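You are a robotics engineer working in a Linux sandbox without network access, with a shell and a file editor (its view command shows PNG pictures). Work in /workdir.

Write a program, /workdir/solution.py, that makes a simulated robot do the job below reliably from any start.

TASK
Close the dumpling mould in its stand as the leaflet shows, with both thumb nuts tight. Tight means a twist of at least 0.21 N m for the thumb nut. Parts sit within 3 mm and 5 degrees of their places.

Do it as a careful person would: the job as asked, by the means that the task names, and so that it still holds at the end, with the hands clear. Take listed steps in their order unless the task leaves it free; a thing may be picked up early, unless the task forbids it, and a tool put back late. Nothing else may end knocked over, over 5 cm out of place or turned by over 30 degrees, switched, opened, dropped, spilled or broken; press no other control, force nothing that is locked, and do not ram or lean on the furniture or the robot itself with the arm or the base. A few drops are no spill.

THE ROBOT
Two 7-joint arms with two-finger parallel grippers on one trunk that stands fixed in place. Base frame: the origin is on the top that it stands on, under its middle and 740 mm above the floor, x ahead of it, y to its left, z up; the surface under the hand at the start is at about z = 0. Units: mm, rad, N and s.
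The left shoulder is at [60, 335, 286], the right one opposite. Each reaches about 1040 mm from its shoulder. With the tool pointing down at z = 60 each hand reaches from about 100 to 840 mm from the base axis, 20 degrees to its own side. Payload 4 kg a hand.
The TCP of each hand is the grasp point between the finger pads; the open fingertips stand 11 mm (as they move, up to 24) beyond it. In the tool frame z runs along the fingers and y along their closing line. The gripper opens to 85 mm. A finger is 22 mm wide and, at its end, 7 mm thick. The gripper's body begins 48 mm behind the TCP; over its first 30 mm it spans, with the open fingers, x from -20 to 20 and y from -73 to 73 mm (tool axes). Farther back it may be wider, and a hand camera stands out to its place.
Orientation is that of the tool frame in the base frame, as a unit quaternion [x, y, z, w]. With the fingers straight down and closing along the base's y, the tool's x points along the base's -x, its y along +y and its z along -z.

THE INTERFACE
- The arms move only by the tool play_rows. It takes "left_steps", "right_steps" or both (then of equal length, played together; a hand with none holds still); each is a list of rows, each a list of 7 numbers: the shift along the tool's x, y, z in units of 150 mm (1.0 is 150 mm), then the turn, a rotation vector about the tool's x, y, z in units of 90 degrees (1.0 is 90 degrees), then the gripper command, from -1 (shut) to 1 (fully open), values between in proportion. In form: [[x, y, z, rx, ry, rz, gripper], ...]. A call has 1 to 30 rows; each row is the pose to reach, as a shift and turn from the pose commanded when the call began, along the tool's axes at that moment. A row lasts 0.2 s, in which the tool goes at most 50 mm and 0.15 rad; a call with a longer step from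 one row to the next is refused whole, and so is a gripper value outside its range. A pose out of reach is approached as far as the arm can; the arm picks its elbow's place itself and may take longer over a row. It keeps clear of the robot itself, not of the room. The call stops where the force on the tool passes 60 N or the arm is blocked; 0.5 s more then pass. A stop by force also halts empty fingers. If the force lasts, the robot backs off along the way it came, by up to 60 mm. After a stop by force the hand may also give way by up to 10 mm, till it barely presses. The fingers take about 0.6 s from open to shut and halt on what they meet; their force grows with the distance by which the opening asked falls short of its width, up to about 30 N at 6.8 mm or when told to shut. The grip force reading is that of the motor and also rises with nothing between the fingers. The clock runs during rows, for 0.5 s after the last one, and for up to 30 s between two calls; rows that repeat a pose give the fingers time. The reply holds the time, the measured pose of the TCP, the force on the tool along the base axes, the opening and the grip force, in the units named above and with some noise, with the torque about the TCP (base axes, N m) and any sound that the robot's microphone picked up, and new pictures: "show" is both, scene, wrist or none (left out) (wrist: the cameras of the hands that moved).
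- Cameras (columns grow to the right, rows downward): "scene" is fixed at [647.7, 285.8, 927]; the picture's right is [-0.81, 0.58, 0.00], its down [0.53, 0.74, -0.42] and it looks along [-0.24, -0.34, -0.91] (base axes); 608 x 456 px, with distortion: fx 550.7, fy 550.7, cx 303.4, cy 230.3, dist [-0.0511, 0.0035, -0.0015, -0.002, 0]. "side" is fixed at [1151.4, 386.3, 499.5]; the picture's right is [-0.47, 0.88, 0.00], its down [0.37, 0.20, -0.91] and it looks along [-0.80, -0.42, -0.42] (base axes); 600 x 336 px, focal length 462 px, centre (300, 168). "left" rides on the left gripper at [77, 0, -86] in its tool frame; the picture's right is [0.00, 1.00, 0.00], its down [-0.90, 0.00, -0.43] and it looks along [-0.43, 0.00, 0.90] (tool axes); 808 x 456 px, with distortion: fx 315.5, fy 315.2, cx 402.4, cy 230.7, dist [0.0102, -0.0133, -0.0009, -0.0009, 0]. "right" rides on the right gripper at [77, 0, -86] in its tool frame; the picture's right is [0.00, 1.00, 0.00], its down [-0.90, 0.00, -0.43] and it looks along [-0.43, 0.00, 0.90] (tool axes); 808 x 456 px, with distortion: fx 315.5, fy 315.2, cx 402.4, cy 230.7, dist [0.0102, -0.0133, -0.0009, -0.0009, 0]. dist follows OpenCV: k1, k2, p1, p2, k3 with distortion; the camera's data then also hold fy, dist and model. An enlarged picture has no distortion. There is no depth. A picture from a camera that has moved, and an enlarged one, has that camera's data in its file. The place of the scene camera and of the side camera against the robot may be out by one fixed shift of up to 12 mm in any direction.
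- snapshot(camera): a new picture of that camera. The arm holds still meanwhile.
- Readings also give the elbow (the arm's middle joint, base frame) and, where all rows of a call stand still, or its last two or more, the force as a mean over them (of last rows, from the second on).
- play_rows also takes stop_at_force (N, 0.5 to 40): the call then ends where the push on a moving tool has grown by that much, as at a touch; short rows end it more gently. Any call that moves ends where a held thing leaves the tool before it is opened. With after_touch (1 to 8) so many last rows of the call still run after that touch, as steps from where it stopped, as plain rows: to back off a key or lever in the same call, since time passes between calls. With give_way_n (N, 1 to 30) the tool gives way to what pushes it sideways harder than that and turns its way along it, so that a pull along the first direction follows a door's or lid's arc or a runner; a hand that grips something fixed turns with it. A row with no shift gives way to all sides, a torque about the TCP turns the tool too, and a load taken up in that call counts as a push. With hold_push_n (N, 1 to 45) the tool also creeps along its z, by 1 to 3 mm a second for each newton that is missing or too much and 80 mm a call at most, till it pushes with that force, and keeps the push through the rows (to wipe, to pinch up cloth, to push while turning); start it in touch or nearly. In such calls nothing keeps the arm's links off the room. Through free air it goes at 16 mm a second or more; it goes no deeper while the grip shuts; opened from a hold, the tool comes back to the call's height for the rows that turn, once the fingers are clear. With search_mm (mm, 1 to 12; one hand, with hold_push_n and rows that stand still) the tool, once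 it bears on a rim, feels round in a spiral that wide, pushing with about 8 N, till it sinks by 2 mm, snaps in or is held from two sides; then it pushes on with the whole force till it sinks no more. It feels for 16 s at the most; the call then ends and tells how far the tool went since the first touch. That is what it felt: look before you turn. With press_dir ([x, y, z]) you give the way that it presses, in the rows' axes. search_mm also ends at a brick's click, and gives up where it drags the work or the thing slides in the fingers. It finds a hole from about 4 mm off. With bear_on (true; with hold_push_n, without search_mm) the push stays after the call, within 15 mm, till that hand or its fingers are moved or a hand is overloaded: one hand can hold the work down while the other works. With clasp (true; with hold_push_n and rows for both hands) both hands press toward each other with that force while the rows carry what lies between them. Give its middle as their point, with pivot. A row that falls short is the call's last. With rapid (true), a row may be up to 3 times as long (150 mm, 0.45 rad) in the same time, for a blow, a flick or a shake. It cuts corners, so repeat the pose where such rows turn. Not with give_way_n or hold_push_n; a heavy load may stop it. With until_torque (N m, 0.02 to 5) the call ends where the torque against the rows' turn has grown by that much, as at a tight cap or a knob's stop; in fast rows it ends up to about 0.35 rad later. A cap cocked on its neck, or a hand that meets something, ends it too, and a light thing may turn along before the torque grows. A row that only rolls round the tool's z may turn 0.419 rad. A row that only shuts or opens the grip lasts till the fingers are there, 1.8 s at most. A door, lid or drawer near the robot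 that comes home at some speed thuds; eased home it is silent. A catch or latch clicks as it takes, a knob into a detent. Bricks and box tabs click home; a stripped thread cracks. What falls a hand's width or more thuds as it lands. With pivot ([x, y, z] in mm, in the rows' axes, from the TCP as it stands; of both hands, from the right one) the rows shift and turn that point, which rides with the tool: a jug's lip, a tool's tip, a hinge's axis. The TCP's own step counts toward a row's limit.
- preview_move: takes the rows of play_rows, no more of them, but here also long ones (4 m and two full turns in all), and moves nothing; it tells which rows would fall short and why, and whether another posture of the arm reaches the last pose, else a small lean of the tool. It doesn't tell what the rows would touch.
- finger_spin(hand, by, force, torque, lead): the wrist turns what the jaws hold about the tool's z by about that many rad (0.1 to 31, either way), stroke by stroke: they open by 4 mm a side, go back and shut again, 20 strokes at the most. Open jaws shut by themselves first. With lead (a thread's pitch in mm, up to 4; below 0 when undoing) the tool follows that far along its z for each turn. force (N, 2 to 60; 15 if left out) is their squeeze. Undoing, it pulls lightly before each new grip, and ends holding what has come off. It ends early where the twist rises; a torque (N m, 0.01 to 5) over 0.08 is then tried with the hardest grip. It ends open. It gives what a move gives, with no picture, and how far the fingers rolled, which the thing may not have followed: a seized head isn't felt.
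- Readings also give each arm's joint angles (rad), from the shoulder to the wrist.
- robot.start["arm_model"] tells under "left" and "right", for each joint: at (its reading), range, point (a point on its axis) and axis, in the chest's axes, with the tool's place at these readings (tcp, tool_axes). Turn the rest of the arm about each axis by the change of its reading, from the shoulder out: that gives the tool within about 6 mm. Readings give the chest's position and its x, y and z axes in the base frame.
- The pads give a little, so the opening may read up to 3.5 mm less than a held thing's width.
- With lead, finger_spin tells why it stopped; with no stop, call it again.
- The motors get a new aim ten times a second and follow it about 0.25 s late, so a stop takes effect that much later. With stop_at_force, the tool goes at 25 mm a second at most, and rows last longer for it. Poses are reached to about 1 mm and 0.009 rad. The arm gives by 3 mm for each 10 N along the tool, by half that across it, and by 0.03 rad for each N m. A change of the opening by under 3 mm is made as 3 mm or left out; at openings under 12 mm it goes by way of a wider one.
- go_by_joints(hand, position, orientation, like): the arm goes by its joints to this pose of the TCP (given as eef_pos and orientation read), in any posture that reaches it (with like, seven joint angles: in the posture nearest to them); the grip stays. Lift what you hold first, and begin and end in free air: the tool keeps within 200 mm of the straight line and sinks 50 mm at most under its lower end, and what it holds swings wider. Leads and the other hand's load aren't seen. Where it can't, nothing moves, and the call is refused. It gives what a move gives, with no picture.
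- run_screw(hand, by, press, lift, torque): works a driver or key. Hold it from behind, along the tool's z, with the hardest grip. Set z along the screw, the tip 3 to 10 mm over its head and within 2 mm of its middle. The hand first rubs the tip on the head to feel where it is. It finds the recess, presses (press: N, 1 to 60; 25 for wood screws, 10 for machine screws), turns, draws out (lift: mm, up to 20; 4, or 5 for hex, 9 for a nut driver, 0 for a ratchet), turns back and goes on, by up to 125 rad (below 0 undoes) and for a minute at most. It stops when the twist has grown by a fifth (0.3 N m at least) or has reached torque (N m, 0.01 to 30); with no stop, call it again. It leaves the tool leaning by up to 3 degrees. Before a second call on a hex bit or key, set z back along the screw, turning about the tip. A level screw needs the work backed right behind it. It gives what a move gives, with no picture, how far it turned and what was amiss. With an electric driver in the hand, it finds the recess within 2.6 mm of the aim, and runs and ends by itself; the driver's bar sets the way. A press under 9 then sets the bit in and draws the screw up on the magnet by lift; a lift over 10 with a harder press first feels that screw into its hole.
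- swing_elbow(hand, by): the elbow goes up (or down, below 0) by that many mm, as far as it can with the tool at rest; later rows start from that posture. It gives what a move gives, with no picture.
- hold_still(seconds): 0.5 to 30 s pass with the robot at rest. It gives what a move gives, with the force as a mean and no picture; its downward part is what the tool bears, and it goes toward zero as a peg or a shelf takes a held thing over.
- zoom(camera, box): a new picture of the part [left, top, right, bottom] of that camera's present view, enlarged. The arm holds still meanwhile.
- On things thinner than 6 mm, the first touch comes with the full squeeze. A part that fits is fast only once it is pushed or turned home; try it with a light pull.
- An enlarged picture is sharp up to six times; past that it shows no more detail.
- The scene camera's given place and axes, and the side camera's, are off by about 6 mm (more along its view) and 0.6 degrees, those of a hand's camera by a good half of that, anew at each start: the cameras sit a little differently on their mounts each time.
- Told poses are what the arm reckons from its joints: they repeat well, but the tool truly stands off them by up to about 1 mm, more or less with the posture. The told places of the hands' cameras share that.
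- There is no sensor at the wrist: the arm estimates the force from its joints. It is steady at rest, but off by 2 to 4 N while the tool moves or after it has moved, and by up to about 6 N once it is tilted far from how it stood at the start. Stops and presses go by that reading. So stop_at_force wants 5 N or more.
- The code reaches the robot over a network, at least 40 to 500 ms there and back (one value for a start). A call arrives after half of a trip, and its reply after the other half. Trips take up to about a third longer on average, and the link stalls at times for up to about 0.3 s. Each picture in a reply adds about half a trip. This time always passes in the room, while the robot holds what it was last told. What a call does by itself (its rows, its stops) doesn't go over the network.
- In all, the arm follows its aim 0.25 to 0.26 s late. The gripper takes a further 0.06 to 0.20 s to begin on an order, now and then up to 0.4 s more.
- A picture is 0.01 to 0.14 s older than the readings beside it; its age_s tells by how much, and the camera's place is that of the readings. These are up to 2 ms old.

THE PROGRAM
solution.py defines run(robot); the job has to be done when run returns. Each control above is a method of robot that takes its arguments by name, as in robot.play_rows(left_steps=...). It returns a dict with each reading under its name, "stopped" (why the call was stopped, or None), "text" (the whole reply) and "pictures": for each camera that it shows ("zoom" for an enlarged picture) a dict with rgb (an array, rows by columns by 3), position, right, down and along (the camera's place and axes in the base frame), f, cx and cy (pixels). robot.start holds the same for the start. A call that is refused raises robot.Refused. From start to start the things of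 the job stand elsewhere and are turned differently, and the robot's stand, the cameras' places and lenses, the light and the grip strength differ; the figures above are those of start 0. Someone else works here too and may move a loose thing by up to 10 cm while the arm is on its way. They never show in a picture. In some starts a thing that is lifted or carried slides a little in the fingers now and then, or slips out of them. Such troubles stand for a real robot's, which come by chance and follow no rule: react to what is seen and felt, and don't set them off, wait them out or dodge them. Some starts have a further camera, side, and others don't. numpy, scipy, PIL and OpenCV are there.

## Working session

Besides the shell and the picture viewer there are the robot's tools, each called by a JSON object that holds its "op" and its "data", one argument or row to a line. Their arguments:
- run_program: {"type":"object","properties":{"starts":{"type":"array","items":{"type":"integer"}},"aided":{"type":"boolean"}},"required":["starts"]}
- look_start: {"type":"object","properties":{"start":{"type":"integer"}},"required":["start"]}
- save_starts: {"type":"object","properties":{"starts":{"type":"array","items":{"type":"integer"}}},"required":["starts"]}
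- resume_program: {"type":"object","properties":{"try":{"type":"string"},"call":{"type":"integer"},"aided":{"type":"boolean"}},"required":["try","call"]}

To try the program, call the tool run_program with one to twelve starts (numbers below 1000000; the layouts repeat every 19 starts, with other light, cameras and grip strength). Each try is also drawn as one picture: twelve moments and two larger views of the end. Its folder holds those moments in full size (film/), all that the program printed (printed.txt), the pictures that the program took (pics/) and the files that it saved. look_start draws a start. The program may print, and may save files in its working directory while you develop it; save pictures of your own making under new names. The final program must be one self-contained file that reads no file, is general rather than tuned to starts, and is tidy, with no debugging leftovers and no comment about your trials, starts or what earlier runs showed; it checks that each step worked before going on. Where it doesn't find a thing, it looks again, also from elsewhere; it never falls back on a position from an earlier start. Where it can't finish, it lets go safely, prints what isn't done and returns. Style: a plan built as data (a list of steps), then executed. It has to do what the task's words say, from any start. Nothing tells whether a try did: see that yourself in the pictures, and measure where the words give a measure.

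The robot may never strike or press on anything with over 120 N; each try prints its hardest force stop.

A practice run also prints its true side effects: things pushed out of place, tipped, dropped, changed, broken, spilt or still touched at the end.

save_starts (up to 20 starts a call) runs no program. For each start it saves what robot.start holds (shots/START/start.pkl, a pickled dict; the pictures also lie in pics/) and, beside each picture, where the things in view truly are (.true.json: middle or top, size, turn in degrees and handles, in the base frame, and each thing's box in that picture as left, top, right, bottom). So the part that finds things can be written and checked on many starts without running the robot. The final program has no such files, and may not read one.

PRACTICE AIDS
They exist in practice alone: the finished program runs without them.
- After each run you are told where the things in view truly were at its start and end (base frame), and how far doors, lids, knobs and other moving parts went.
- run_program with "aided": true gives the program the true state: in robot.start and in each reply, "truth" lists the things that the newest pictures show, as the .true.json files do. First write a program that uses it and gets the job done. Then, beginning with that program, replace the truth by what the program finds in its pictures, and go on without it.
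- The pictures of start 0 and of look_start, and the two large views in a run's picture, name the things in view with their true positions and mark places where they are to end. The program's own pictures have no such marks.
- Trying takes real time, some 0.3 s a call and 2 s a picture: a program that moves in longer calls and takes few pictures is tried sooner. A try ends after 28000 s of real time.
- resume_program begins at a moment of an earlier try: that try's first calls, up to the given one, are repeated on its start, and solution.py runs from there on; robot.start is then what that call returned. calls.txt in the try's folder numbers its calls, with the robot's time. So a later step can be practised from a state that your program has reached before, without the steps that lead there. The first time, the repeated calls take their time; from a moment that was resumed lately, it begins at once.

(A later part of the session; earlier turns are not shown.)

```bash
cd /workdir/dev; ls; wc -l src/*; cat src/1_geometry.py src/2_*.py
```

```text
base0.py
base1.py
build.sh
col.py
devlog.py
dims.py
e1.py
e2.py
ed.py
exp1.py
exp2.py
exp3.py
exp4.py
exp5.py
exp6.py
exp7.py
exp8.py
exp9.py
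faults.py
kin.py
notight.py
par.py
src
src_v1
t_a.py
t_b.py
t_fit.py
t_fit2.py
t_fit3.py
t_ik.py
t_leaf.py
t_list.py
t_log.py
t_misc.py
t_survey.py
t_v.py
util.py
  194 src/1_geometry.py
  141 src/2_shapes.py
  301 src/3_vision.py
  249 src/4_arms.py
  615 src/5_cell.py
   58 src/6_plan.py
 1558 total
"""Close the dumpling mould in its stand and tighten both thumb nuts.

The parts are found by their colours and placed by fitting their outlines to
pictures from the hand cameras, which are first calibrated on the stand.
Lengths are in mm, angles in rad; a pose is a 4 x 4 matrix in the base frame.
"""
import itertools
import math
from collections import namedtuple
from dataclasses import dataclass
from functools import cached_property, lru_cache

import cv2
import numpy as np
from numpy.linalg import inv, norm
from scipy.ndimage import gaussian_filter
from scipy.optimize import least_squares
from scipy.spatial.transform import Rotation

DEG = math.pi / 180
DOWN = np.diag([-1.0, 1.0, -1.0, 1.0])
HALF_TURN = np.diag([-1.0, -1.0, 1.0, 1.0])


class Trouble(Exception):
    """Something went wrong that a fresh attempt at the step may mend."""


# ---------------------------------------------------------------- geometry

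def pose(x=0.0, y=0.0, z=0.0, yaw=0.0):
    c, s = math.cos(yaw), math.sin(yaw)
    return np.array([[c, -s, 0, x], [s, c, 0, y], [0, 0, 1, z], [0, 0, 0, 1.0]])


def twist(six):
    """The pose made of a shift and a rotation vector."""
    result = pose(*six[:3])
    result[:3, :3] = Rotation.from_rotvec(six[3:]).as_matrix()
    return result


def untwist(frame):
    return np.r_[frame[:3, 3], Rotation.from_matrix(frame[:3, :3]).as_rotvec()]


def turn(x=0.0, y=0.0, z=0.0):
    return twist([0, 0, 0, x, y, z])


def apply(frame, points):
    return np.asarray(points, float) @ frame[:3, :3].T + frame[:3, 3]


def wrap(angle):
    return (angle + math.pi) % (2 * math.pi) - math.pi


def yaw_of(frame):
    return math.atan2(frame[1, 0] - frame[0, 1], frame[0, 0] + frame[1, 1])


def tilt_of(frame):
    return math.acos(np.clip(frame[2, 2], -1, 1))


def apart(a, b):
    """Distance between two poses, seen from above."""
    return norm(a[:2, 3] - b[:2, 3])


def ring(x, y, z, radius, count):
    angles = np.arange(count) * 2 * math.pi / count
    return [(x + radius * math.cos(a), y + radius * math.sin(a), z) for a in angles]


def border(half_x, half_y, z, count_x, count_y):
    """Points round a level rectangle."""
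    xs, ys = np.linspace(-half_x, half_x, count_x), np.linspace(-half_y, half_y, count_y)
    return [(x, y, z) for x in xs for y in ys if abs(x) == half_x or abs(y) == half_y]


class Solid:
    """An upright box, or the cylinder within it, in the frame of its owner."""

    def __init__(self, xs, ys, zs, cylinder=False):
        self.low, self.high = np.array([sorted(xs), sorted(ys), sorted(zs)], float).T
        self.middle, self.half = (self.low + self.high) / 2, (self.high - self.low) / 2
        self.cylinder = cylinder

    def grown(self, margin):
        return Solid(*zip(self.low - margin, self.high + margin), self.cylinder)

    @cached_property
    def corners(self):
        if self.cylinder:
            return np.vstack([ring(*self.middle[:2], z, self.half[0], 20) for z in (self.low[2], self.high[2])])
        return np.array(list(itertools.product(*zip(self.low, self.high))))

    def grid(self, spacing):
        """Points all over the surface."""
        counts = np.ceil(2 * self.half / spacing).astype(int) + 1
        unit = np.array(list(itertools.product(*[np.linspace(-1, 1, n) for n in counts])))
        unit = unit[np.abs(unit).max(1) == 1]
        if self.cylinder:
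            unit[:, :2] /= np.maximum(norm(unit[:, :2], axis=1), 1)[:, None]
        return self.middle + unit * self.half

    def distance(self, points):
        out = np.abs(points - self.middle) - self.half
        if self.cylinder:
            out = np.c_[norm(points[:, :2] - self.middle[:2], axis=1) - self.half[0], out[:, 2]]
        return norm(np.maximum(out, 0), axis=1) + np.minimum(out.max(1), 0)

    def hides(self, eye, points):
        rays = points - eye
        rays[np.abs(rays) < 1e-9] = 1e-9
        a, b = (self.low - eye) / rays, (self.high - eye) / rays
        enter, leave = np.minimum(a, b).max(1), np.maximum(a, b).min(1)
        if self.cylinder:
            offset, flat = eye[:2] - self.middle[:2], (rays[:, :2] ** 2).sum(1)
            nearest = -(rays[:, :2] @ offset) / flat
            chord = nearest ** 2 - (offset @ offset - self.half[0] ** 2) / flat
            chord = np.where(chord > 0, np.sqrt(np.abs(chord)), -1.0)
            enter, leave = np.maximum(enter, nearest - chord), np.minimum(leave, nearest + chord)
        return np.maximum(enter, 0) < np.minimum(leave, 1 - 1.0 / norm(rays, axis=1)) - 0.003


Body = namedtuple("Body", "frame solids")


def grown(bodies, margin):
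    return [Body(frame, [solid.grown(margin) for solid in solids]) for frame, solids in bodies]


def clearance(points, bodies):
    """The least distance from the points to the bodies."""
    least = math.inf
    for frame, solids in bodies:
        local = apply(inv(frame), points)
        least = min(least, *(solid.distance(local).min() for solid in solids))
    return least


def rod(x, radius, zs):
    return Solid((x - radius, x + radius), (-radius, radius), zs, cylinder=True)


# Edges are arrays whose rows hold a point and the direction of the edge there.

def line(a, b, spacing):
    a, b = np.array(a, float), np.array(b, float)
    length = norm(b - a)
    along = np.linspace(1.5, length - 1.5, max(2, round(length / spacing)))[:, None]
    return np.c_[a + along * (b - a) / length, np.tile((b - a) / length, (len(along), 1))]


def rectangle(x, y, z, half_x, half_y, spacing):
    corners = [(x + i * half_x, y + j * half_y, z) for i, j in ((-1, -1), (1, -1), (1, 1), (-1, 1))]
    return np.vstack([line(corners[k - 1], corners[k], spacing) for k in range(4)])


def circle(x, z, radius, count):
    out = np.array(ring(0, 0, 0, 1, count))
    return np.c_[out * radius + (x, 0, z), np.cross((0, 0, 1), out)]


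def outline(box, rounding, eye, spacing):
    """The silhouette of a box with rounded edges, running anticlockwise as seen."""
    half, lines = box.half - rounding, []
    for k, a, b in itertools.product(range(3), (-1, 1), (-1, 1)):
        along, first, second = np.roll(np.eye(3), -k, axis=0) * [[1], [a], [b]]
        middle = box.middle + (first + second) * half
        sight = eye - middle
        if (sight @ first > rounding) == (sight @ second > rounding):
            continue
        out = np.cross(along, sight)
        out *= np.sign(out @ (first + second)) / norm(out)
        along = along * np.sign(np.cross(along, sight) @ out) * (half[k] - rounding / 2)
        lines.append(line(middle + rounding * out - along, middle + rounding * out + along, spacing))
    return np.vstack(lines)


def flanks(cylinder, eye, spacing):
    """The two straight sides of a cylinder's silhouette."""
    sight = eye[:2] - cylinder.middle[:2]
    spread = math.acos(min(1.0, cylinder.half[0] / norm(sight)))
    lines = []
    for angle in math.atan2(sight[1], sight[0]) + np.array([-spread, spread]):
        xy = cylinder.middle[:2] + cylinder.half[0] * np.array([math.cos(angle), math.sin(angle)])
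        lines.append(line((*xy, cylinder.low[2]), (*xy, cylinder.high[2]), spacing))
    return np.vstack(lines)


# ---------------------------------------------------------------- the things
# Each thing's frame lies in the middle of its underside. The stand's x runs
# from the pink mark to the blue one; a half's x points out of its cavity.

FLOOR, RIM, SHOULDER, STUD_TOP = 14.0, 25.2, 66.0, 82.0
STUD_X, PLATE_THICKNESS, HALF_THICKNESS = 52.0, 6.0, 26.0
LEAFLET_SLANT = 62 * DEG
NUT_WIDTH = 30
CLOCK = np.arange(12) * 30 * DEG

BASE = Solid((-85, 85), (-60, 60), (0, FLOOR))
BLOCK = Solid((-13, 13), (-26, 26), (0, 52))
SLAB = Solid((-68, 68), (-28, 28), (0, PLATE_THICKNESS))
KNURL = rod(0, 14.6, (5, 17))
STUDS = [rod(x, 4, (SHOULDER, STUD_TOP - 1)) for x in (-STUD_X, STUD_X)]
MARKS = {"pink": (-16, -46), "blue": (16, -46)}
POSTS = [rod(x, 8, (FLOOR, STUD_TOP)) for x in (-STUD_X, STUD_X)]

TABLE = Body(np.eye(4), [Solid((-2000, 2000), (-2000, 2000), (-100, 0))])

# A way to pinch a part: the point between the pads with the turn of the hand, the part's width
# there, how far the fingertips go beyond the point, and whether it can be seated when held so.
Pinch = namedtuple("Pinch", "frame width reach cost seats")


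@dataclass(frozen=True, eq=False)
class Shape:
    """What is known beforehand about a kind of thing."""

    name: str
    solids: list        # the room that it takes up, its main solid first
    edges: callable     # its edges as seen from a point
    probes: list        # (colour, weight, points) groups that tell where it may stand
    period: float       # the turn after which it looks the same, 0 for a round thing
    colour: str = None
    figure: list = ()   # solids that make up its silhouette
    pinches: list = ()
    is_half: bool = False

    @cached_property
    def points(self):
        return np.vstack([solid.grid(7) for solid in self.solids])


def stand_edges(eye):
    edges = [outline(BASE, 4.1, eye, 4), rectangle(0, 0, RIM, 26.8, 26.8, 5),
             rectangle(0, 0, RIM, 32.7, 32.7, 5)]
    edges += [rectangle(x, y, FLOOR, 13, 8, 3) for x, y in MARKS.values()]
    for stud in STUDS:
        edges += [circle(stud.middle[0], SHOULDER, 8, 20), flanks(stud, eye, 4)]
    return np.vstack(edges)


def half_edges(eye):
    edges = outline(BLOCK, 1.25, eye, 1.5)
    x, y, z = edges[:, 0], np.abs(edges[:, 1]), edges[:, 2]
    return edges[~((x > 11) & (((y < 16) & (z > 50)) | ((y > 18.5) & (y < 24))))]


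def plate_edges(eye):
    return np.vstack([rectangle(0, 0, 5.8, 68, 28, 4), circle(-STUD_X, 5.8, 4.9, 24),
                      circle(STUD_X, 5.8, 4.9, 24), circle(0, 32, 21, 20),
                      circle(0, 32, 18, 20), circle(0, 25, 10.9, 20)])


def nut_edges(eye):
    return np.vstack([circle(0, 17.2, 14, 48), circle(0, 17.2, 4.35, 32)])


def half_shape(colour):
    probes = [(colour, 2.0, border(10, 23, 4, 2, 3) + border(10, 23, 49, 2, 2)),
              ("table", 0.3, border(35, 48, 0, 3, 4))]
    figure = [Solid((-13, -1), (-26, 26), (0, 52)), Solid((-13, 13), (-26, 26), (0, 24))]
    figure += [Solid((-13, x), (side * y, side * 26), (0, 52)) for x, y in ((5, 10), (13, 15)) for side in (-1, 1)]
    pinches = [Pinch(pose(0, 0, 26, yaw), 52, 6, 0, True) for yaw in CLOCK[::6]]
    pinches += [Pinch(pose(0, y, 26, yaw), 27, 9, 1.5, False) for y in (-14, 14) for yaw in CLOCK[3::6]]
    return Shape(f"{colour} half", [BLOCK], half_edges, probes, math.pi, colour, figure, pinches, is_half=True)


def on_leaflet(xs, heights):
    return [(x, h * math.cos(LEAFLET_SLANT), h * math.sin(LEAFLET_SLANT)) for x in xs for h in heights]


STAND = Shape(
    "stand",
    [Solid((-82, 82), (-57, 57), (0, FLOOR - 0.5)), Solid((-32.2, 32.2), (-32.2, 32.2), (0, RIM - 0.5))]
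    + [rod(x, 7.8, (0, SHOULDER - 0.3)) for x in (-STUD_X, STUD_X)]
    + [rod(x, 3.5, (0, STUD_TOP)) for x in (-STUD_X, STUD_X)],
    stand_edges,
    [("dark", 1.0, border(79, 54, 12, 6, 5)), ("table", 0.7, border(95, 70, 6, 6, 5))],
    math.pi)
PINK, BLUE = half_shape("pink"), half_shape("blue")
PLATE = Shape(
    "funnel plate",
    [Solid((-68, 68), (-28, 28), (0, 5.5)), rod(0, 20.7, (0, 24.5))],
    plate_edges,
    [("light", 1.0, border(64, 24, 6, 7, 3)), ("table", 1.0, border(75, 35, 5, 7, 4))],
    math.pi, "light", [SLAB, rod(0, 21, (0, 32))],
    [Pinch(pose(0, 0, 21, yaw), 42, 10, 0.8 * abs(math.cos(yaw)), True) for yaw in CLOCK])
NUT = Shape(
    "thumb nut", [KNURL, rod(0, 9, (0, 5))], nut_edges,
    [("brass", 1.0, ring(0, 0, 16, 10.5, 12)), ("table", 0.7, ring(0, 0, 10, 23, 12))],
    0, "brass", [KNURL, rod(0, 9, (0, 5))],
    [Pinch(pose(0, 0, 11, yaw), NUT_WIDTH, 4, 0, True) for yaw in CLOCK])
LEAFLET = Shape(
    "leaflet", [Solid((-220, 220), (0, 110), (0, 305))], None,
    [("table", 1.0, [(x, -14, 0) for x in np.linspace(-195, 195, 9)]),
     ("table", 0.3, [(x, y, 0) for x in (-226, 226) for y in (0, 15)]),
     ("light", 1.0, on_leaflet(np.linspace(-198, 198, 9), (12, 146, 262))),
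     ("dark", 1.0, on_leaflet((74, 174), (32,)) + on_leaflet((74, 124, 174), (106,))
      + on_leaflet((-66, -6, 14), (52,)))],
    2 * math.pi)


def body(shape, frame):
    """A thing's solids at its place."""
    if shape is LEAFLET:
        frame = frame @ turn(x=LEAFLET_SLANT - math.pi / 2)
    return Body(frame, shape.solids)


def finger_tip(opening):
    """How far the fingertips stand beyond the TCP."""
    return 24 - 54 * (1 - math.sqrt(1 - ((opening / 2 - 5) / 57) ** 2))


def gripper(opening):
    """The gripper's solids in the tool frame."""
    inner, tip = opening / 2, finger_tip(opening)
    solids = [Solid((-21, 21), (-42, 42), (-80, -47))]
    for side in (-1, 1):
        for half_x, ys, zs in ((11, (0.3, 7.5), (-38, 0)), (9, (7, 14), (-38, -11)),
                               (14, (-2, 24), (-60, -37)), (16, (10, 42), (-85, -44))):
            solids.append(Solid((-half_x, half_x), [side * (inner + y) for y in ys], np.add(zs, tip)))
    return solids


WRIST = [Solid((45, 100), (-25, 25), (-125, -66)), Solid((30, 100), (-50, 50), (-210, -125)),
         rod(0, 55, (-370, -80))]
```

```bash
cd /workdir/dev; cat src/3_*.py
```

```text
# ---------------------------------------------------------------- seeing

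Fit = namedtuple("Fit", "frame quality count matches")


class View:
    """One picture, its camera, and the bodies known to block its sight."""

    def __init__(self, picture, mount=None, blockers=()):
        self.picture, self.mount, self.blockers = picture, mount, list(blockers)
        self.rgb = np.asarray(picture["rgb"], np.float32)
        u, _, v = np.linalg.svd(np.array([picture[k] for k in ("right", "down", "along")], float).T)
        self.told = pose(*picture["position"])
        self.told[:3, :3] = u @ v
        self.camera = self.told if mount is None else self.told @ twist(mount)

    @property
    def eye(self):
        return self.camera[:3, 3]

    def project(self, points, camera=None):
        """Pixels of points; those that the lens can't see land far outside."""
        local = apply(inv(self.camera if camera is None else camera), points)
        x, y = (local[..., k] / np.maximum(local[..., 2], 1e-3) for k in (0, 1))
        lens = self.picture
        k1, k2, p1, p2, k3 = lens.get("dist", (0, 0, 0, 0, 0))
        r = np.minimum(x * x + y * y, 2.6)
        swell = 1 + r * (k1 + r * (k2 + r * k3))
        u = x * swell + 2 * p1 * x * y + p2 * (r + 2 * x * x)
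        v = y * swell + 2 * p2 * x * y + p1 * (r + 2 * y * y)
        pixels = np.stack([lens["f"] * u + lens["cx"], lens.get("fy", lens["f"]) * v + lens["cy"]], -1)
        return np.where((r < 2.6)[..., None], pixels, -1e4)

    @cached_property
    def shade(self):
        return cv2.GaussianBlur(16 * np.sqrt(self.rgb), (0, 0), 0.7)

    @cached_property
    def colours(self):
        """For each colour a map from 0 to 1, judged against the table's own tan."""
        level = np.log(cv2.GaussianBlur(self.rgb, (0, 0), 0.8) + 8)
        red, blue, bright = level[..., 0] - level[..., 1], level[..., 2] - level[..., 1], level[..., 1]
        tan = (red > -0.03) & (red < 0.3) & (blue < -0.13) & (blue > -0.45)
        if tan.mean() > 0.02:
            red, blue, bright = (m - np.median(m[tan]) for m in (red, blue, bright))

        def ramp(value, none, full):
            return np.clip((value - none) / (full - none), 0, 1)

        grey = ramp(blue, 0.06, 0.13) * ramp(blue, 0.6, 0.45) * ramp(red, 0.25, 0.1)
        brass = ramp(blue, -0.15, -0.4)
        glare = ramp(bright, 0.3, 0.45) * cv2.dilate(brass, np.ones((41, 41)))
        return {"table": ramp(np.abs(blue), 0.15, 0.08) * ramp(np.abs(red), 0.25, 0.15),
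                "dark": grey * ramp(bright, -0.2, -0.45),
                "light": np.maximum(grey * ramp(bright, -0.65, -0.4), ramp(bright, 0.35, 0.5) * (1 - brass)),
                "pink": ramp(red, 0.15, 0.55) * ramp(blue, 0.05, 0.25),
                "blue": ramp(blue, 0.35, 0.6) * ramp(red, -0.1, -0.27),
                "brass": np.maximum(brass, glare)}

    def mask(self, bodies):
        """1 where none of the bodies covers the picture, else 0."""
        clear = np.ones(self.rgb.shape[:2], np.float32)
        for frame, solids in bodies:
            for solid in solids:
                pixels = self.project(apply(frame, solid.grid(max(solid.half) / 3)))
                pixels = pixels[pixels[:, 0] > -9e3]
                if len(pixels) > 2:
                    cv2.fillConvexPoly(clear, cv2.convexHull(pixels.round().astype(np.int32)), 0)
        return clear

    def read(self, image, points):
        """The image's values where the points appear, 0 outside it."""
        return sample(image, self.project(points))

    def sees(self, points, bodies=()):
        pixels = self.project(points)
        seen = ((pixels > 3) & (pixels < np.array(self.rgb.shape[1::-1]) - 4)).all(1)
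        for frame, solids in [*self.blockers, *bodies]:
            eye, local = apply(inv(frame), self.eye), apply(inv(frame), points)
            for solid in solids:
                seen &= ~solid.hides(eye, local)
        return seen

    def share(self, colour, points):
        """How much of the colour shows at the points in sight; None if few are."""
        seen = self.sees(points)
        if seen.mean() < 0.4:
            return None
        return float(self.read(self.colours[colour], points[seen][None]).mean())


def sample(image, pixels):
    return cv2.remap(image, pixels.astype(np.float32), None, cv2.INTER_LINEAR)


def search(shape, views, around, radius, cell, known=(), count=1):
    """The likeliest places (score, pose) of a thing standing on the table."""
    span = max(norm(np.array(points)[:, :2], axis=1).max() for _, _, points in shape.probes)
    size, pad = 2 * math.ceil(radius / cell) + 1, math.ceil(span / cell) + 1
    axis = (np.arange(size + 2 * pad) - size // 2 - pad) * cell
    xs, ys = np.meshgrid(around[0] + axis, around[1] + axis, indexing="ij")
    masks = [view.mask([*view.blockers, *known]) for view in views]
    layers = {}
    for colour, z in {(colour, p[2]) for colour, _, points in shape.probes for p in points}:
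        points = np.stack([xs, ys, np.full(xs.shape, z)], -1)
        total, weight = 0.02 * 0.4, 0.02
        for view, mask in zip(views, masks):
            both = view.read(np.dstack([view.colours[colour] * mask, mask]), points)
            total, weight = total + both[..., 0], weight + both[..., 1]
        layers[colour, z] = cv2.GaussianBlur(total / weight, (0, 0), 0.8)

    best, best_yaw = np.zeros((size, size)), np.zeros((size, size))
    turns = max(1, math.ceil(shape.period / min(10 * DEG, 1.5 * cell / span)))
    for yaw in np.arange(turns) * shape.period / turns:
        score = 1.0
        for colour, weight, points in shape.probes:
            cells = np.round(apply(pose(yaw=yaw), points)[:, :2] / cell).astype(int) + pad
            total = sum(layers[colour, p[2]][i:i + size, j:j + size] for p, (i, j) in zip(points, cells))
            score = score * (total / len(points)) ** weight
        best_yaw[score > best] = yaw
        best = np.maximum(best, score)

    xs, ys, places = xs[pad:-pad, pad:-pad], ys[pad:-pad, pad:-pad], []
    for _ in range(count):
        at = np.unravel_index(best.argmax(), best.shape)
        places.append((float(best[at]), pose(xs[at], ys[at], 0, best_yaw[at])))
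        best[np.hypot(xs - xs[at], ys - ys[at]) < 0.9 * span] = 0
    return places


def find_edges(image, pixels, normals, reach, signed):
    """Offsets along the normals to the edges nearby, and how strong these are."""
    steps = np.arange(-reach - 1.5, reach + 1.51, 0.5)
    lanes = pixels[:, None] + normals[:, None] * steps[:, None]
    side = (normals[:, ::-1] * (1, -1))[:, None]
    profile = sum(sample(image, lanes + k * side) for k in (-1, 0, 1)) / 3
    change = profile[:, :-2] - profile[:, 2:]
    change, steps = (np.maximum(change, 0) if signed else norm(change, axis=2)), steps[1:-1]
    before, here, after = change[:, :-2], change[:, 1:-1], change[:, 2:]
    merit = here * (here >= before) * (here >= after) * np.exp(-(steps[1:-1] / reach) ** 2)
    at = np.arange(len(pixels)), merit.argmax(1)
    bend = np.minimum(before[at] - 2 * here[at] + after[at], -1e-6)
    offsets = steps[1:-1][at[1]] + 0.25 * np.clip((before[at] - after[at]) / bend, -1, 1)
    return offsets, here[at] * (merit[at] > 0)


def fit(shape, view, guess, spread, known=(), reach=4.0):
    """Move a thing's edges onto the picture's; spread is the doubt about the guess."""
    spread, state = np.array(spread, float), np.zeros(6)
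    schedule = [reach]
    while schedule[-1] > 0.5:
        schedule.append(schedule[-1] * 0.7)
    for reach in schedule + schedule[-1:]:
        frame = guess @ twist(state)
        edges = shape.edges(apply(inv(frame), view.eye))
        others = [] if shape.is_half else [body(shape, frame)]
        edges = edges[view.sees(apply(frame, edges[:, :3]), [*known, *others])]
        if len(edges) < 15:
            return Fit(frame, 0.0, 0, None)
        points = edges[:, :3]
        pixels = view.project(apply(frame, points))
        along = view.project(apply(frame, points + 0.1 * edges[:, 3:])) - pixels
        normals = along[:, ::-1] * (-1, 1) / np.maximum(norm(along, axis=1), 1e-9)[:, None]
        scale = view.picture["f"] / norm(frame[:3, 3] - view.eye)
        by_colour = shape.is_half and reach > 0.9
        image = 100 * view.colours[shape.colour] if by_colour else view.shade
        offsets, strength = find_edges(image, pixels, normals, max(1.5, reach * scale), by_colour)
        trust = np.clip((strength - 1.5) / 5, 0, 1)
        slopes = np.stack([((view.project(apply(guess @ twist(state + nudge), points)) - pixels) * normals).sum(1)
                           for nudge in 1e-4 * np.eye(6)], 1) / 1e-4
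        step, tolerance = np.zeros(6), max(0.4, 0.3 * reach * scale)
        for width in (3, 2, 1, 1, 1):
            weights = trust / (1 + ((offsets - slopes @ step) / (width * tolerance)) ** 2) ** 2 / (1 + tolerance) ** 2
            step = np.linalg.solve(slopes.T @ (slopes * weights[:, None]) + np.diag(spread ** -2),
                                   slopes.T @ (weights * offsets) - state / spread ** 2)
        state += step
    good = (np.abs(offsets - slopes @ step) < 0.8) & (strength > 3)
    matches = points[good], (pixels + normals * offsets[:, None])[good], normals[good]
    return Fit(guess @ twist(state), float(good.mean()), int(good.sum()), matches)


def best_of(fits):
    return max(fits, key=lambda result: result.quality)


def calibrate(sightings):
    """The camera's error on its mount, from (view, fit) pairs of the standing stand."""
    first = sightings[0][1].frame
    spread = np.r_[[4.0] * 3, [0.4 * DEG] * 3, 20, 20, 0.4, 0.1, [0.25] * 3 * len(sightings)]

    def stand(x):
        return pose(*(x[6:9] + (*first[:2, 3], 0)), yaw_of(first) + x[9])

    def errors(x):
        parts = [x / spread]
        for (view, found), shift in zip(sightings, x[10:].reshape(-1, 3)):
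            points, pixels, normals = found.matches
            seen = view.project(apply(stand(x), points) + shift, view.told @ twist(x[:6]))
            parts.append(((seen - pixels) * normals).sum(1))
        return np.concatenate(parts)

    result = least_squares(errors, np.zeros(len(spread)), x_scale=spread)
    return result.x[:6], stand(result.x), float(np.sqrt(np.mean(result.fun ** 2)))


def marks_agree(view, stand):
    """Positive if the stand's marks show where this pose has them, negative if turned round."""
    total = 0.0
    for sign, frame in ((1, stand), (-1, stand @ HALF_TURN)):
        for colour, (x, y) in MARKS.items():
            total += sign * (view.share(colour, apply(frame, ring(x, y - 1, FLOOR, 4.5, 8))) or 0)
    return total


def shows_mouth(view, shape, frame):
    """Whether the camera, from behind a half with this pose, looks through the mouth of its cavity."""
    x, y, z = apply(inv(frame), view.eye) - (9, 0, 52)
    mouth = view.share(shape.colour, apply(frame, [(i, j, 52) for i in (8, 10) for j in (-5, 0, 5)]))
    cheeks = view.share(shape.colour, apply(frame, [(i, j, 52) for i in (-2, 4) for j in (-17.5, 17.5)]))
    if -x < max(0.27 * z, 0.8 * abs(y)) or mouth is None or cheeks is None:
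        return False
    return cheeks > 0.55 and mouth < 0.3 * cheeks


def blot(shape, views, around, radius, heights, alike):
    """The point (share, xyz) round which most of a part's colour shows, leaving out what looks alike."""
    axis = np.arange(-radius, radius + 1, 4.0)
    points = np.stack(np.meshgrid(around[0] + axis, around[1] + axis, heights, indexing="ij"), -1)
    votes = np.mean([view.read(view.colours[shape.colour] * view.mask([*view.blockers, *alike]),
                               points.reshape(len(axis), -1, 3)) for view in views], 0)
    votes = gaussian_filter(votes.reshape(points.shape[:3]) ** 2, shape.solids[0].half[1] / 8)
    at = np.unravel_index(votes.argmax(), votes.shape)
    return float(votes[at]), points[at]


class Silhouette:
    """What a picture shows of a part's colour, laid out on the level plane through its middle."""

    SIZE = 141

    def __init__(self, view, shape, middle, known, alike):
        self.eye, self.middle = view.eye, middle
        self.cell = 3.2 * norm(shape.solids[0].half) / self.SIZE
        axis = (np.arange(self.SIZE) - self.SIZE // 2) * self.cell
        points = middle + np.stack(np.meshgrid(axis, axis, 0), -1)[:, :, 0]
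        self.weight = view.read(view.mask(alike), points)
        self.weight *= view.sees(points.reshape(-1, 3), known).reshape(self.weight.shape)
        self.colour = self.weight * view.read(view.colours[shape.colour], points)
        self.area = self.colour.sum()

    def compare(self, hulls):
        """The areas that the picture and the hulls both cover, and that either covers."""
        cover = np.zeros_like(self.weight)
        for hull in hulls:
            rays = hull - self.eye
            flat = self.eye + rays * (self.middle[2] - self.eye[2]) / np.minimum(rays[:, 2:], -5) - self.middle
            corners = 16 * (flat[:, :2] / self.cell + self.SIZE // 2)
            cv2.fillConvexPoly(cover, cv2.convexHull(corners.astype(np.int32)), 1, shift=4)
        both = np.vdot(cover, self.colour)
        return both, self.area + np.vdot(cover, self.weight) - both


def overlap(shape, frame, silhouettes):
    """How well a part's pose agrees with the silhouettes, from 0 to 1."""
    hulls = [apply(frame, solid.corners) for solid in shape.figure]
    both, either = np.sum([silhouette.compare(hulls) for silhouette in silhouettes], 0)
    return float(both / max(either, 1.0))


def locate(shape, silhouettes, supports):
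    """The (overlap, pose) of a part that may lie any way up, on one of the supports."""
    main = shape.solids[0]
    foot, levers = pose(*-main.middle), np.r_[1, 1, 1, [1.3 / norm(main.half)] * 3]
    cube = [twist([0, 0, 0, *vector]) for vector in Rotation.create_group("O").as_rotvec()]

    def polish(score, frame, size):
        for nudge in np.vstack([np.diag(size * levers), np.diag(-size * levers)] * 2):
            trial = twist(nudge) @ frame
            trial[:3, 3] = frame[:3, 3] + nudge[:3]
            score, frame = max((score, frame), rate(trial), key=lambda pair: pair[0])
        return score, frame

    def rate(frame):
        return overlap(shape, frame @ foot, silhouettes), frame

    def winnow(frames, rounds):
        rated = [rate(frame) for frame in frames]
        for count, size in rounds:
            rated = [polish(*pair, size) for pair in sorted(rated, key=lambda pair: -pair[0])[:count]]
        return rated

    turns = [pose(yaw=k * 22.5 * DEG) @ side for k in range(4) for side in cube]
    turns += [twist([0, 0, 0, *vector]) for vector in Rotation.random(200, random_state=0).as_rotvec()]
    rough = winnow([pose(*silhouettes[0].middle) @ way for way in turns], ((48, 5), (24, 3), (10, 2), (5, 1)))
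    best = max(rough, key=lambda pair: pair[0])[1]
    twins = winnow([best @ side for side in cube], ((8, 2), (8, 1), (8, 0.5)))
    score, best = max(twins, key=lambda pair: pair[0] - 0.01 * min(
        5, abs(clearance(apply(pair[1] @ foot, shape.points), supports))))
    return score, best @ foot
```

```bash
cd /workdir/dev; cat src/4_*.py
```

```text
# ---------------------------------------------------------------- the arms

ROW_UNITS = np.array([150.0] * 3 + [math.pi / 2] * 3)
CRUISE, WIDE_BERTH, BERTH = 145.0, 25.0, 16.0

# hold: the part's pose in the tool frame; rest: its pose when it is set down at the origin.
Load = namedtuple("Load", "shape hold width rest")


def heading(tool):
    return yaw_of(tool @ DOWN)


def raised(tool, height=CRUISE):
    return pose(z=max(0.0, height - tool[2, 3])) @ tool


def blend(a, b, step=40.0, spin=None):
    """Tool poses a row apart from a to b, turning by spin about the vertical."""
    if spin is None:
        spin = wrap(heading(b) - heading(a))
    shift, lean = b[:3, 3] - a[:3, 3], untwist(inv(pose(yaw=spin) @ a) @ b)[3:]
    count = math.ceil(max(1, norm(shift) / step, (abs(spin) + norm(lean)) / 0.14))
    poses = []
    for share in np.arange(1, count + 1) / count:
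        poses.append(pose(yaw=share * spin) @ a @ turn(*(share * lean)))
        poses[-1][:3, 3] = a[:3, 3] + share * shift
    return poses


def rolls(tool, angle):
    count = max(1, math.ceil(abs(angle) / 0.4))
    return [tool @ pose(yaw=angle * k / count) for k in range(1, count + 1)]


class Chain:
    """An arm's joints, to tell beforehand how it would stand at a pose."""

    def __init__(self, start, hand):
        model, chest = start["arm_model"][hand], pose(*start["chest position"])
        chest[:3, :3] = np.array(start["chest axes"]).T
        self.home, self.limits = np.array(model["at"]), np.array(model["range"])
        self.points, self.axes = apply(chest, model["point"]), np.array(model["axis"]) @ chest[:3, :3].T
        self.axes /= norm(self.axes, axis=1)[:, None]
        tool = pose(*model["tcp"])
        tool[:3, :3] = np.array(model["tool_axes"]).T
        self.tool, self.shoulder = chest @ tool, self.points[1]
        self.winding = round(-self.axes[6] @ self.tool[:3, 2])  # last joint's turn per turn of the heading

    def forward(self, joints):
        """The tool's pose, and each joint's place and axis."""
        turns = Rotation.from_rotvec(self.axes * (joints - self.home)[:, None]).as_matrix()
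        frame, points, axes = np.eye(4), [], []
        for point, axis, rotation in zip(self.points, self.axes, turns):
            points.append(frame[:3, :3] @ point + frame[:3, 3])
            axes.append(frame[:3, :3] @ axis)
            step = pose(*(point - rotation @ point))
            step[:3, :3] = rotation
            frame = frame @ step
        return frame @ self.tool, np.array(points), np.array(axes)

    def solve(self, joints, target):
        """Joint angles near the given ones, the last one unlimited; None if out of reach."""
        low, high = self.limits[:6].T + np.array([[0.05, 0.05, 0.05, 0.33, 0.05, 0.05], [-0.05] * 6])
        joints = joints.copy()
        for _ in range(60):
            tool, points, axes = self.forward(joints)
            error = np.r_[target[:3, 3] - tool[:3, 3], 300 * untwist(target @ inv(tool))[3:]]
            if norm(error) < 0.5:
                return joints
            slopes = np.vstack([np.cross(axes, tool[:3, 3] - points).T, 300 * axes.T]) * (1, 1, 0.4, 1, 1, 1, 3)
            error *= min(1, 120 / norm(error))
            joints += slopes.T @ np.linalg.solve(slopes @ slopes.T + 100 * np.eye(6), error) * (1, 1, 0.4, 1, 1, 1, 3)
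            joints[:6] = np.clip(joints[:6], low, high)
        return None

    def limbs(self, joints):
        """Points along the upper arm and the forearm."""
        shoulder, elbow, wrist = self.forward(joints)[1][[1, 3, 5]]
        return np.vstack([np.linspace(shoulder, elbow, 10), np.linspace(elbow, wrist, 10)])


class Arm:
    """One arm with its gripper and its camera."""

    def __init__(self, robot, hand):
        self.robot, self.hand, self.chain = robot, hand, Chain(robot.start, hand)
        self.note(robot.start)
        self.aim, self.opening, self.mount, self.load = self.tool, self.gap, None, None

    def note(self, reply):
        self.tool = pose(*reply[f"{self.hand}_eef_pos"])
        self.tool[:3, :3] = Rotation.from_quat(reply[f"{self.hand}_orientation"]).as_matrix()
        self.joints = np.array(reply[f"{self.hand}_joint angles"])
        self.gap, self.torque = reply[f"{self.hand}_finger_gap"], reply[f"{self.hand}_ft_torque"][2]
        return reply.get("stopped")

    def play(self, poses, openings=None, **guards):
        """Pass through poses that are a row apart; returns why it stopped, if it did."""
        openings = openings or [self.opening] * len(poses)
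        self.opening = openings[-1]
        for first in range(0, len(poses), 21):
            batch = poses[first:first + 21]
            rows = [[*(untwist(inv(self.aim) @ frame) / ROW_UNITS).tolist(), min(1.0, opening / 42.5 - 1)]
                    for frame, opening in zip(batch, openings[first:])]
            reply = self.robot.play_rows(**{f"{self.hand}_steps": rows}, **guards)
            stopped = self.note(reply)
            self.aim = self.tool if stopped else batch[-1]
            error = untwist(inv(self.aim) @ self.tool)
            if norm(error[:3]) > 12 or norm(error[3:]) > 0.12:
                stopped = "it fell short of its goal"
                if "out of reach" in reply["text"]:
                    self.aim = self.tool
            if self.load and self.gap < self.load.width - 6:
                name, self.load = self.load.shape.name, None
                raise Trouble(f"the {name} slipped out of the fingers")
            if stopped:
                return stopped
        return None

    def follow(self, poses):
        """Move through free air, and keep the reckoned aim in step with the readings."""
        stopped = self.play(poses + poses[-1:])
        if stopped:
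            raise Trouble(f"the {self.hand} arm was stopped: {stopped}")
        error = untwist(inv(self.aim) @ self.tool)
        shift, angle = norm(error[:3]), norm(error[3:])
        self.aim = self.aim @ twist(error * np.repeat([1 if shift > 1.6 else 0.35, 1 if angle > 0.015 else 0.35], 3))
        return shift

    def glide(self, target, step=40.0):
        """Go straight to a pose in free air."""
        for _ in range(3):
            if self.follow(blend(self.aim, target, step)) < 1.0:
                break

    def feel(self, target, step=2.0):
        """Creep to a pose; False if something is in the way."""
        stopped = self.play(blend(self.aim, target, step) + [target], stop_at_force=9)
        return not stopped and norm(self.tool[:3, 3] - target[:3, 3]) < 3.0

    def grip(self, opening):
        self.opening = opening
        rows = [[0.0] * 6 + [min(1.0, opening / 42.5 - 1)]]
        self.note(self.robot.play_rows(**{f"{self.hand}_steps": rows}))

    def roll(self, angle, **guards):
        """Turn the tool about its own axis, as far as the wrist allows; returns why it stopped, if it did."""
        leeway = self.chain.limits[6, 1] + self.chain.winding * self.joints[6] - 0.1
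        return self.play(rolls(self.aim, np.clip(leeway, 0, angle)), **guards)

    def regrip(self, target, width):
        """Let go of a nut, roll back to the target and take hold again."""
        poses = [self.aim, *rolls(self.aim, wrap(heading(self.aim) - heading(target))), target]
        if self.play(poses + [target] * 2, [width + 9] * len(poses) + [0, 0]) or abs(self.gap - width) > 2.5:
            raise Trouble("the fingers missed the nut")

    def look(self):
        picture = self.robot.snapshot(camera=self.hand)["pictures"][self.hand]
        return View(picture, self.mount, [Body(self.tool, gripper(self.gap))])

    def strain(self, tool, sweep=0.0):
        """How near the wrist's stop the arm would come, rolling by sweep about a pose; None if out of reach."""
        joints = self.chain.solve(self.joints, raised(tool))
        if joints is not None:
            joints = self.chain.solve(joints, tool)
        return None if joints is None else max(0.0, abs(wrap(joints[6])) + sweep - 2.3)


def nearest_first(arm, yaws):
    return sorted(yaws, key=lambda yaw: abs(wrap(yaw - heading(arm.aim))))


@lru_cache(maxsize=None)
def hand_points(opening):
    return np.vstack([solid.grid(7) for solid in gripper(opening)] + [solid.grid(16) for solid in WRIST])


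def cloud(tool, opening, load=None):
    """Points all over a hand and what it holds."""
    points = hand_points(round(opening))
    return apply(tool, np.vstack([points, apply(load.hold, load.shape.points)]) if load else points)


def room(tool, opening, bodies, load=None):
    """The least distance from a hand, and what it holds, to the bodies."""
    return clearance(cloud(tool, opening, load), bodies)


def routes(start, goal, spin):
    """Ways between two poses by the cruising height, the shortest first."""
    a, b = raised(start), raised(goal)
    yield blend(start, a) + blend(a, b, spin=spin) + blend(b, goal)
    vias = list(itertools.product((280, 400, 520), (-300, -150, 0, 150, 300), (CRUISE, 250, 380)))
    vias += [(*a[:2, 3], b[2, 3]), (*b[:2, 3], a[2, 3]), (*a[:2, 3], 380), (*b[:2, 3], 380)]
    for via in sorted(vias, key=lambda via: norm(via - a[:3, 3]) + norm(via - b[:3, 3])):
        before, after = (pose(*(via - end[:3, 3])) @ end for end in (a, b))
        yield (blend(start, a) + blend(a, before) + blend(before, after, spin=spin)
               + blend(after, b) + blend(b, goal))


def plan_route(arm, goal, bodies):
    """Poses that take the arm to the goal clear of the bodies, or None."""
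    def stances(poses):
        joints, found = arm.joints, []
        for tool in poses[2::3] + poses[-1:]:
            joints = arm.chain.solve(joints, tool)
            if joints is None or clearance(arm.chain.limbs(joints), bodies) < 62:
                return None
            found.append(joints)
        return found

    def clear(poses):
        clouds = (cloud(tool, opening, arm.load) for tool in poses if tool[2, 3] > CRUISE - 1)
        return all(clearance(points, [thing]) > margin for points in clouds for thing, margin in margins)

    def margin_to(thing):
        at_ends = min(room(raised(tool), opening, [thing], arm.load) for tool in (arm.aim, goal))
        return min(WIDE_BERTH if thing.solids is LEAFLET.solids else 10, 0.7 * at_ends - 0.5)

    opening = arm.gap if arm.load else arm.opening
    margins = [(thing, margin_to(thing)) for thing in bodies]
    spin = wrap(heading(goal) - heading(arm.aim))
    for number, poses in enumerate(routes(arm.aim, goal, spin)):
        found = clear(poses) and stances(poses)
        if found and abs(found[-1][6]) > math.pi:
            unwound = spin - arm.chain.winding * math.copysign(2 * math.pi, found[-1][6])
            poses = next(itertools.islice(routes(arm.aim, goal, unwound), number, None))
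            found = clear(poses) and stances(poses)
        if found:
            return [tool for tool, last in zip(poses, [arm.aim] + poses) if norm(tool - last) > 1e-6] or [goal]
    return None


def lowered(arm, route, bodies):
    """The same way with the load carried no higher than it needs to be."""
    def sunk(tool):
        points, height = cloud(tool, arm.gap, arm.load) - (0, 0, 8), tool[2, 3]
        while points[:, 2].min() > WIDE_BERTH and clearance(points, bodies) > BERTH:
            points, height = points - (0, 0, 8), height - 8
        return height

    level = [tool for tool in [arm.aim, *route] if tool[2, 3] > CRUISE - 1]
    level = level[:1] + [tool for a, b in zip(level, level[1:]) for tool in blend(a, b, 21)]
    heights = [sunk(tool) for tool in level]
    stops = [pose(z=max(heights[max(0, k - 1):k + 2]) - tool[2, 3]) @ tool for k, tool in enumerate(level)]
    return [tool for a, b in zip([arm.aim, *stops], [*stops, route[-1]]) for tool in blend(a, b)]
```

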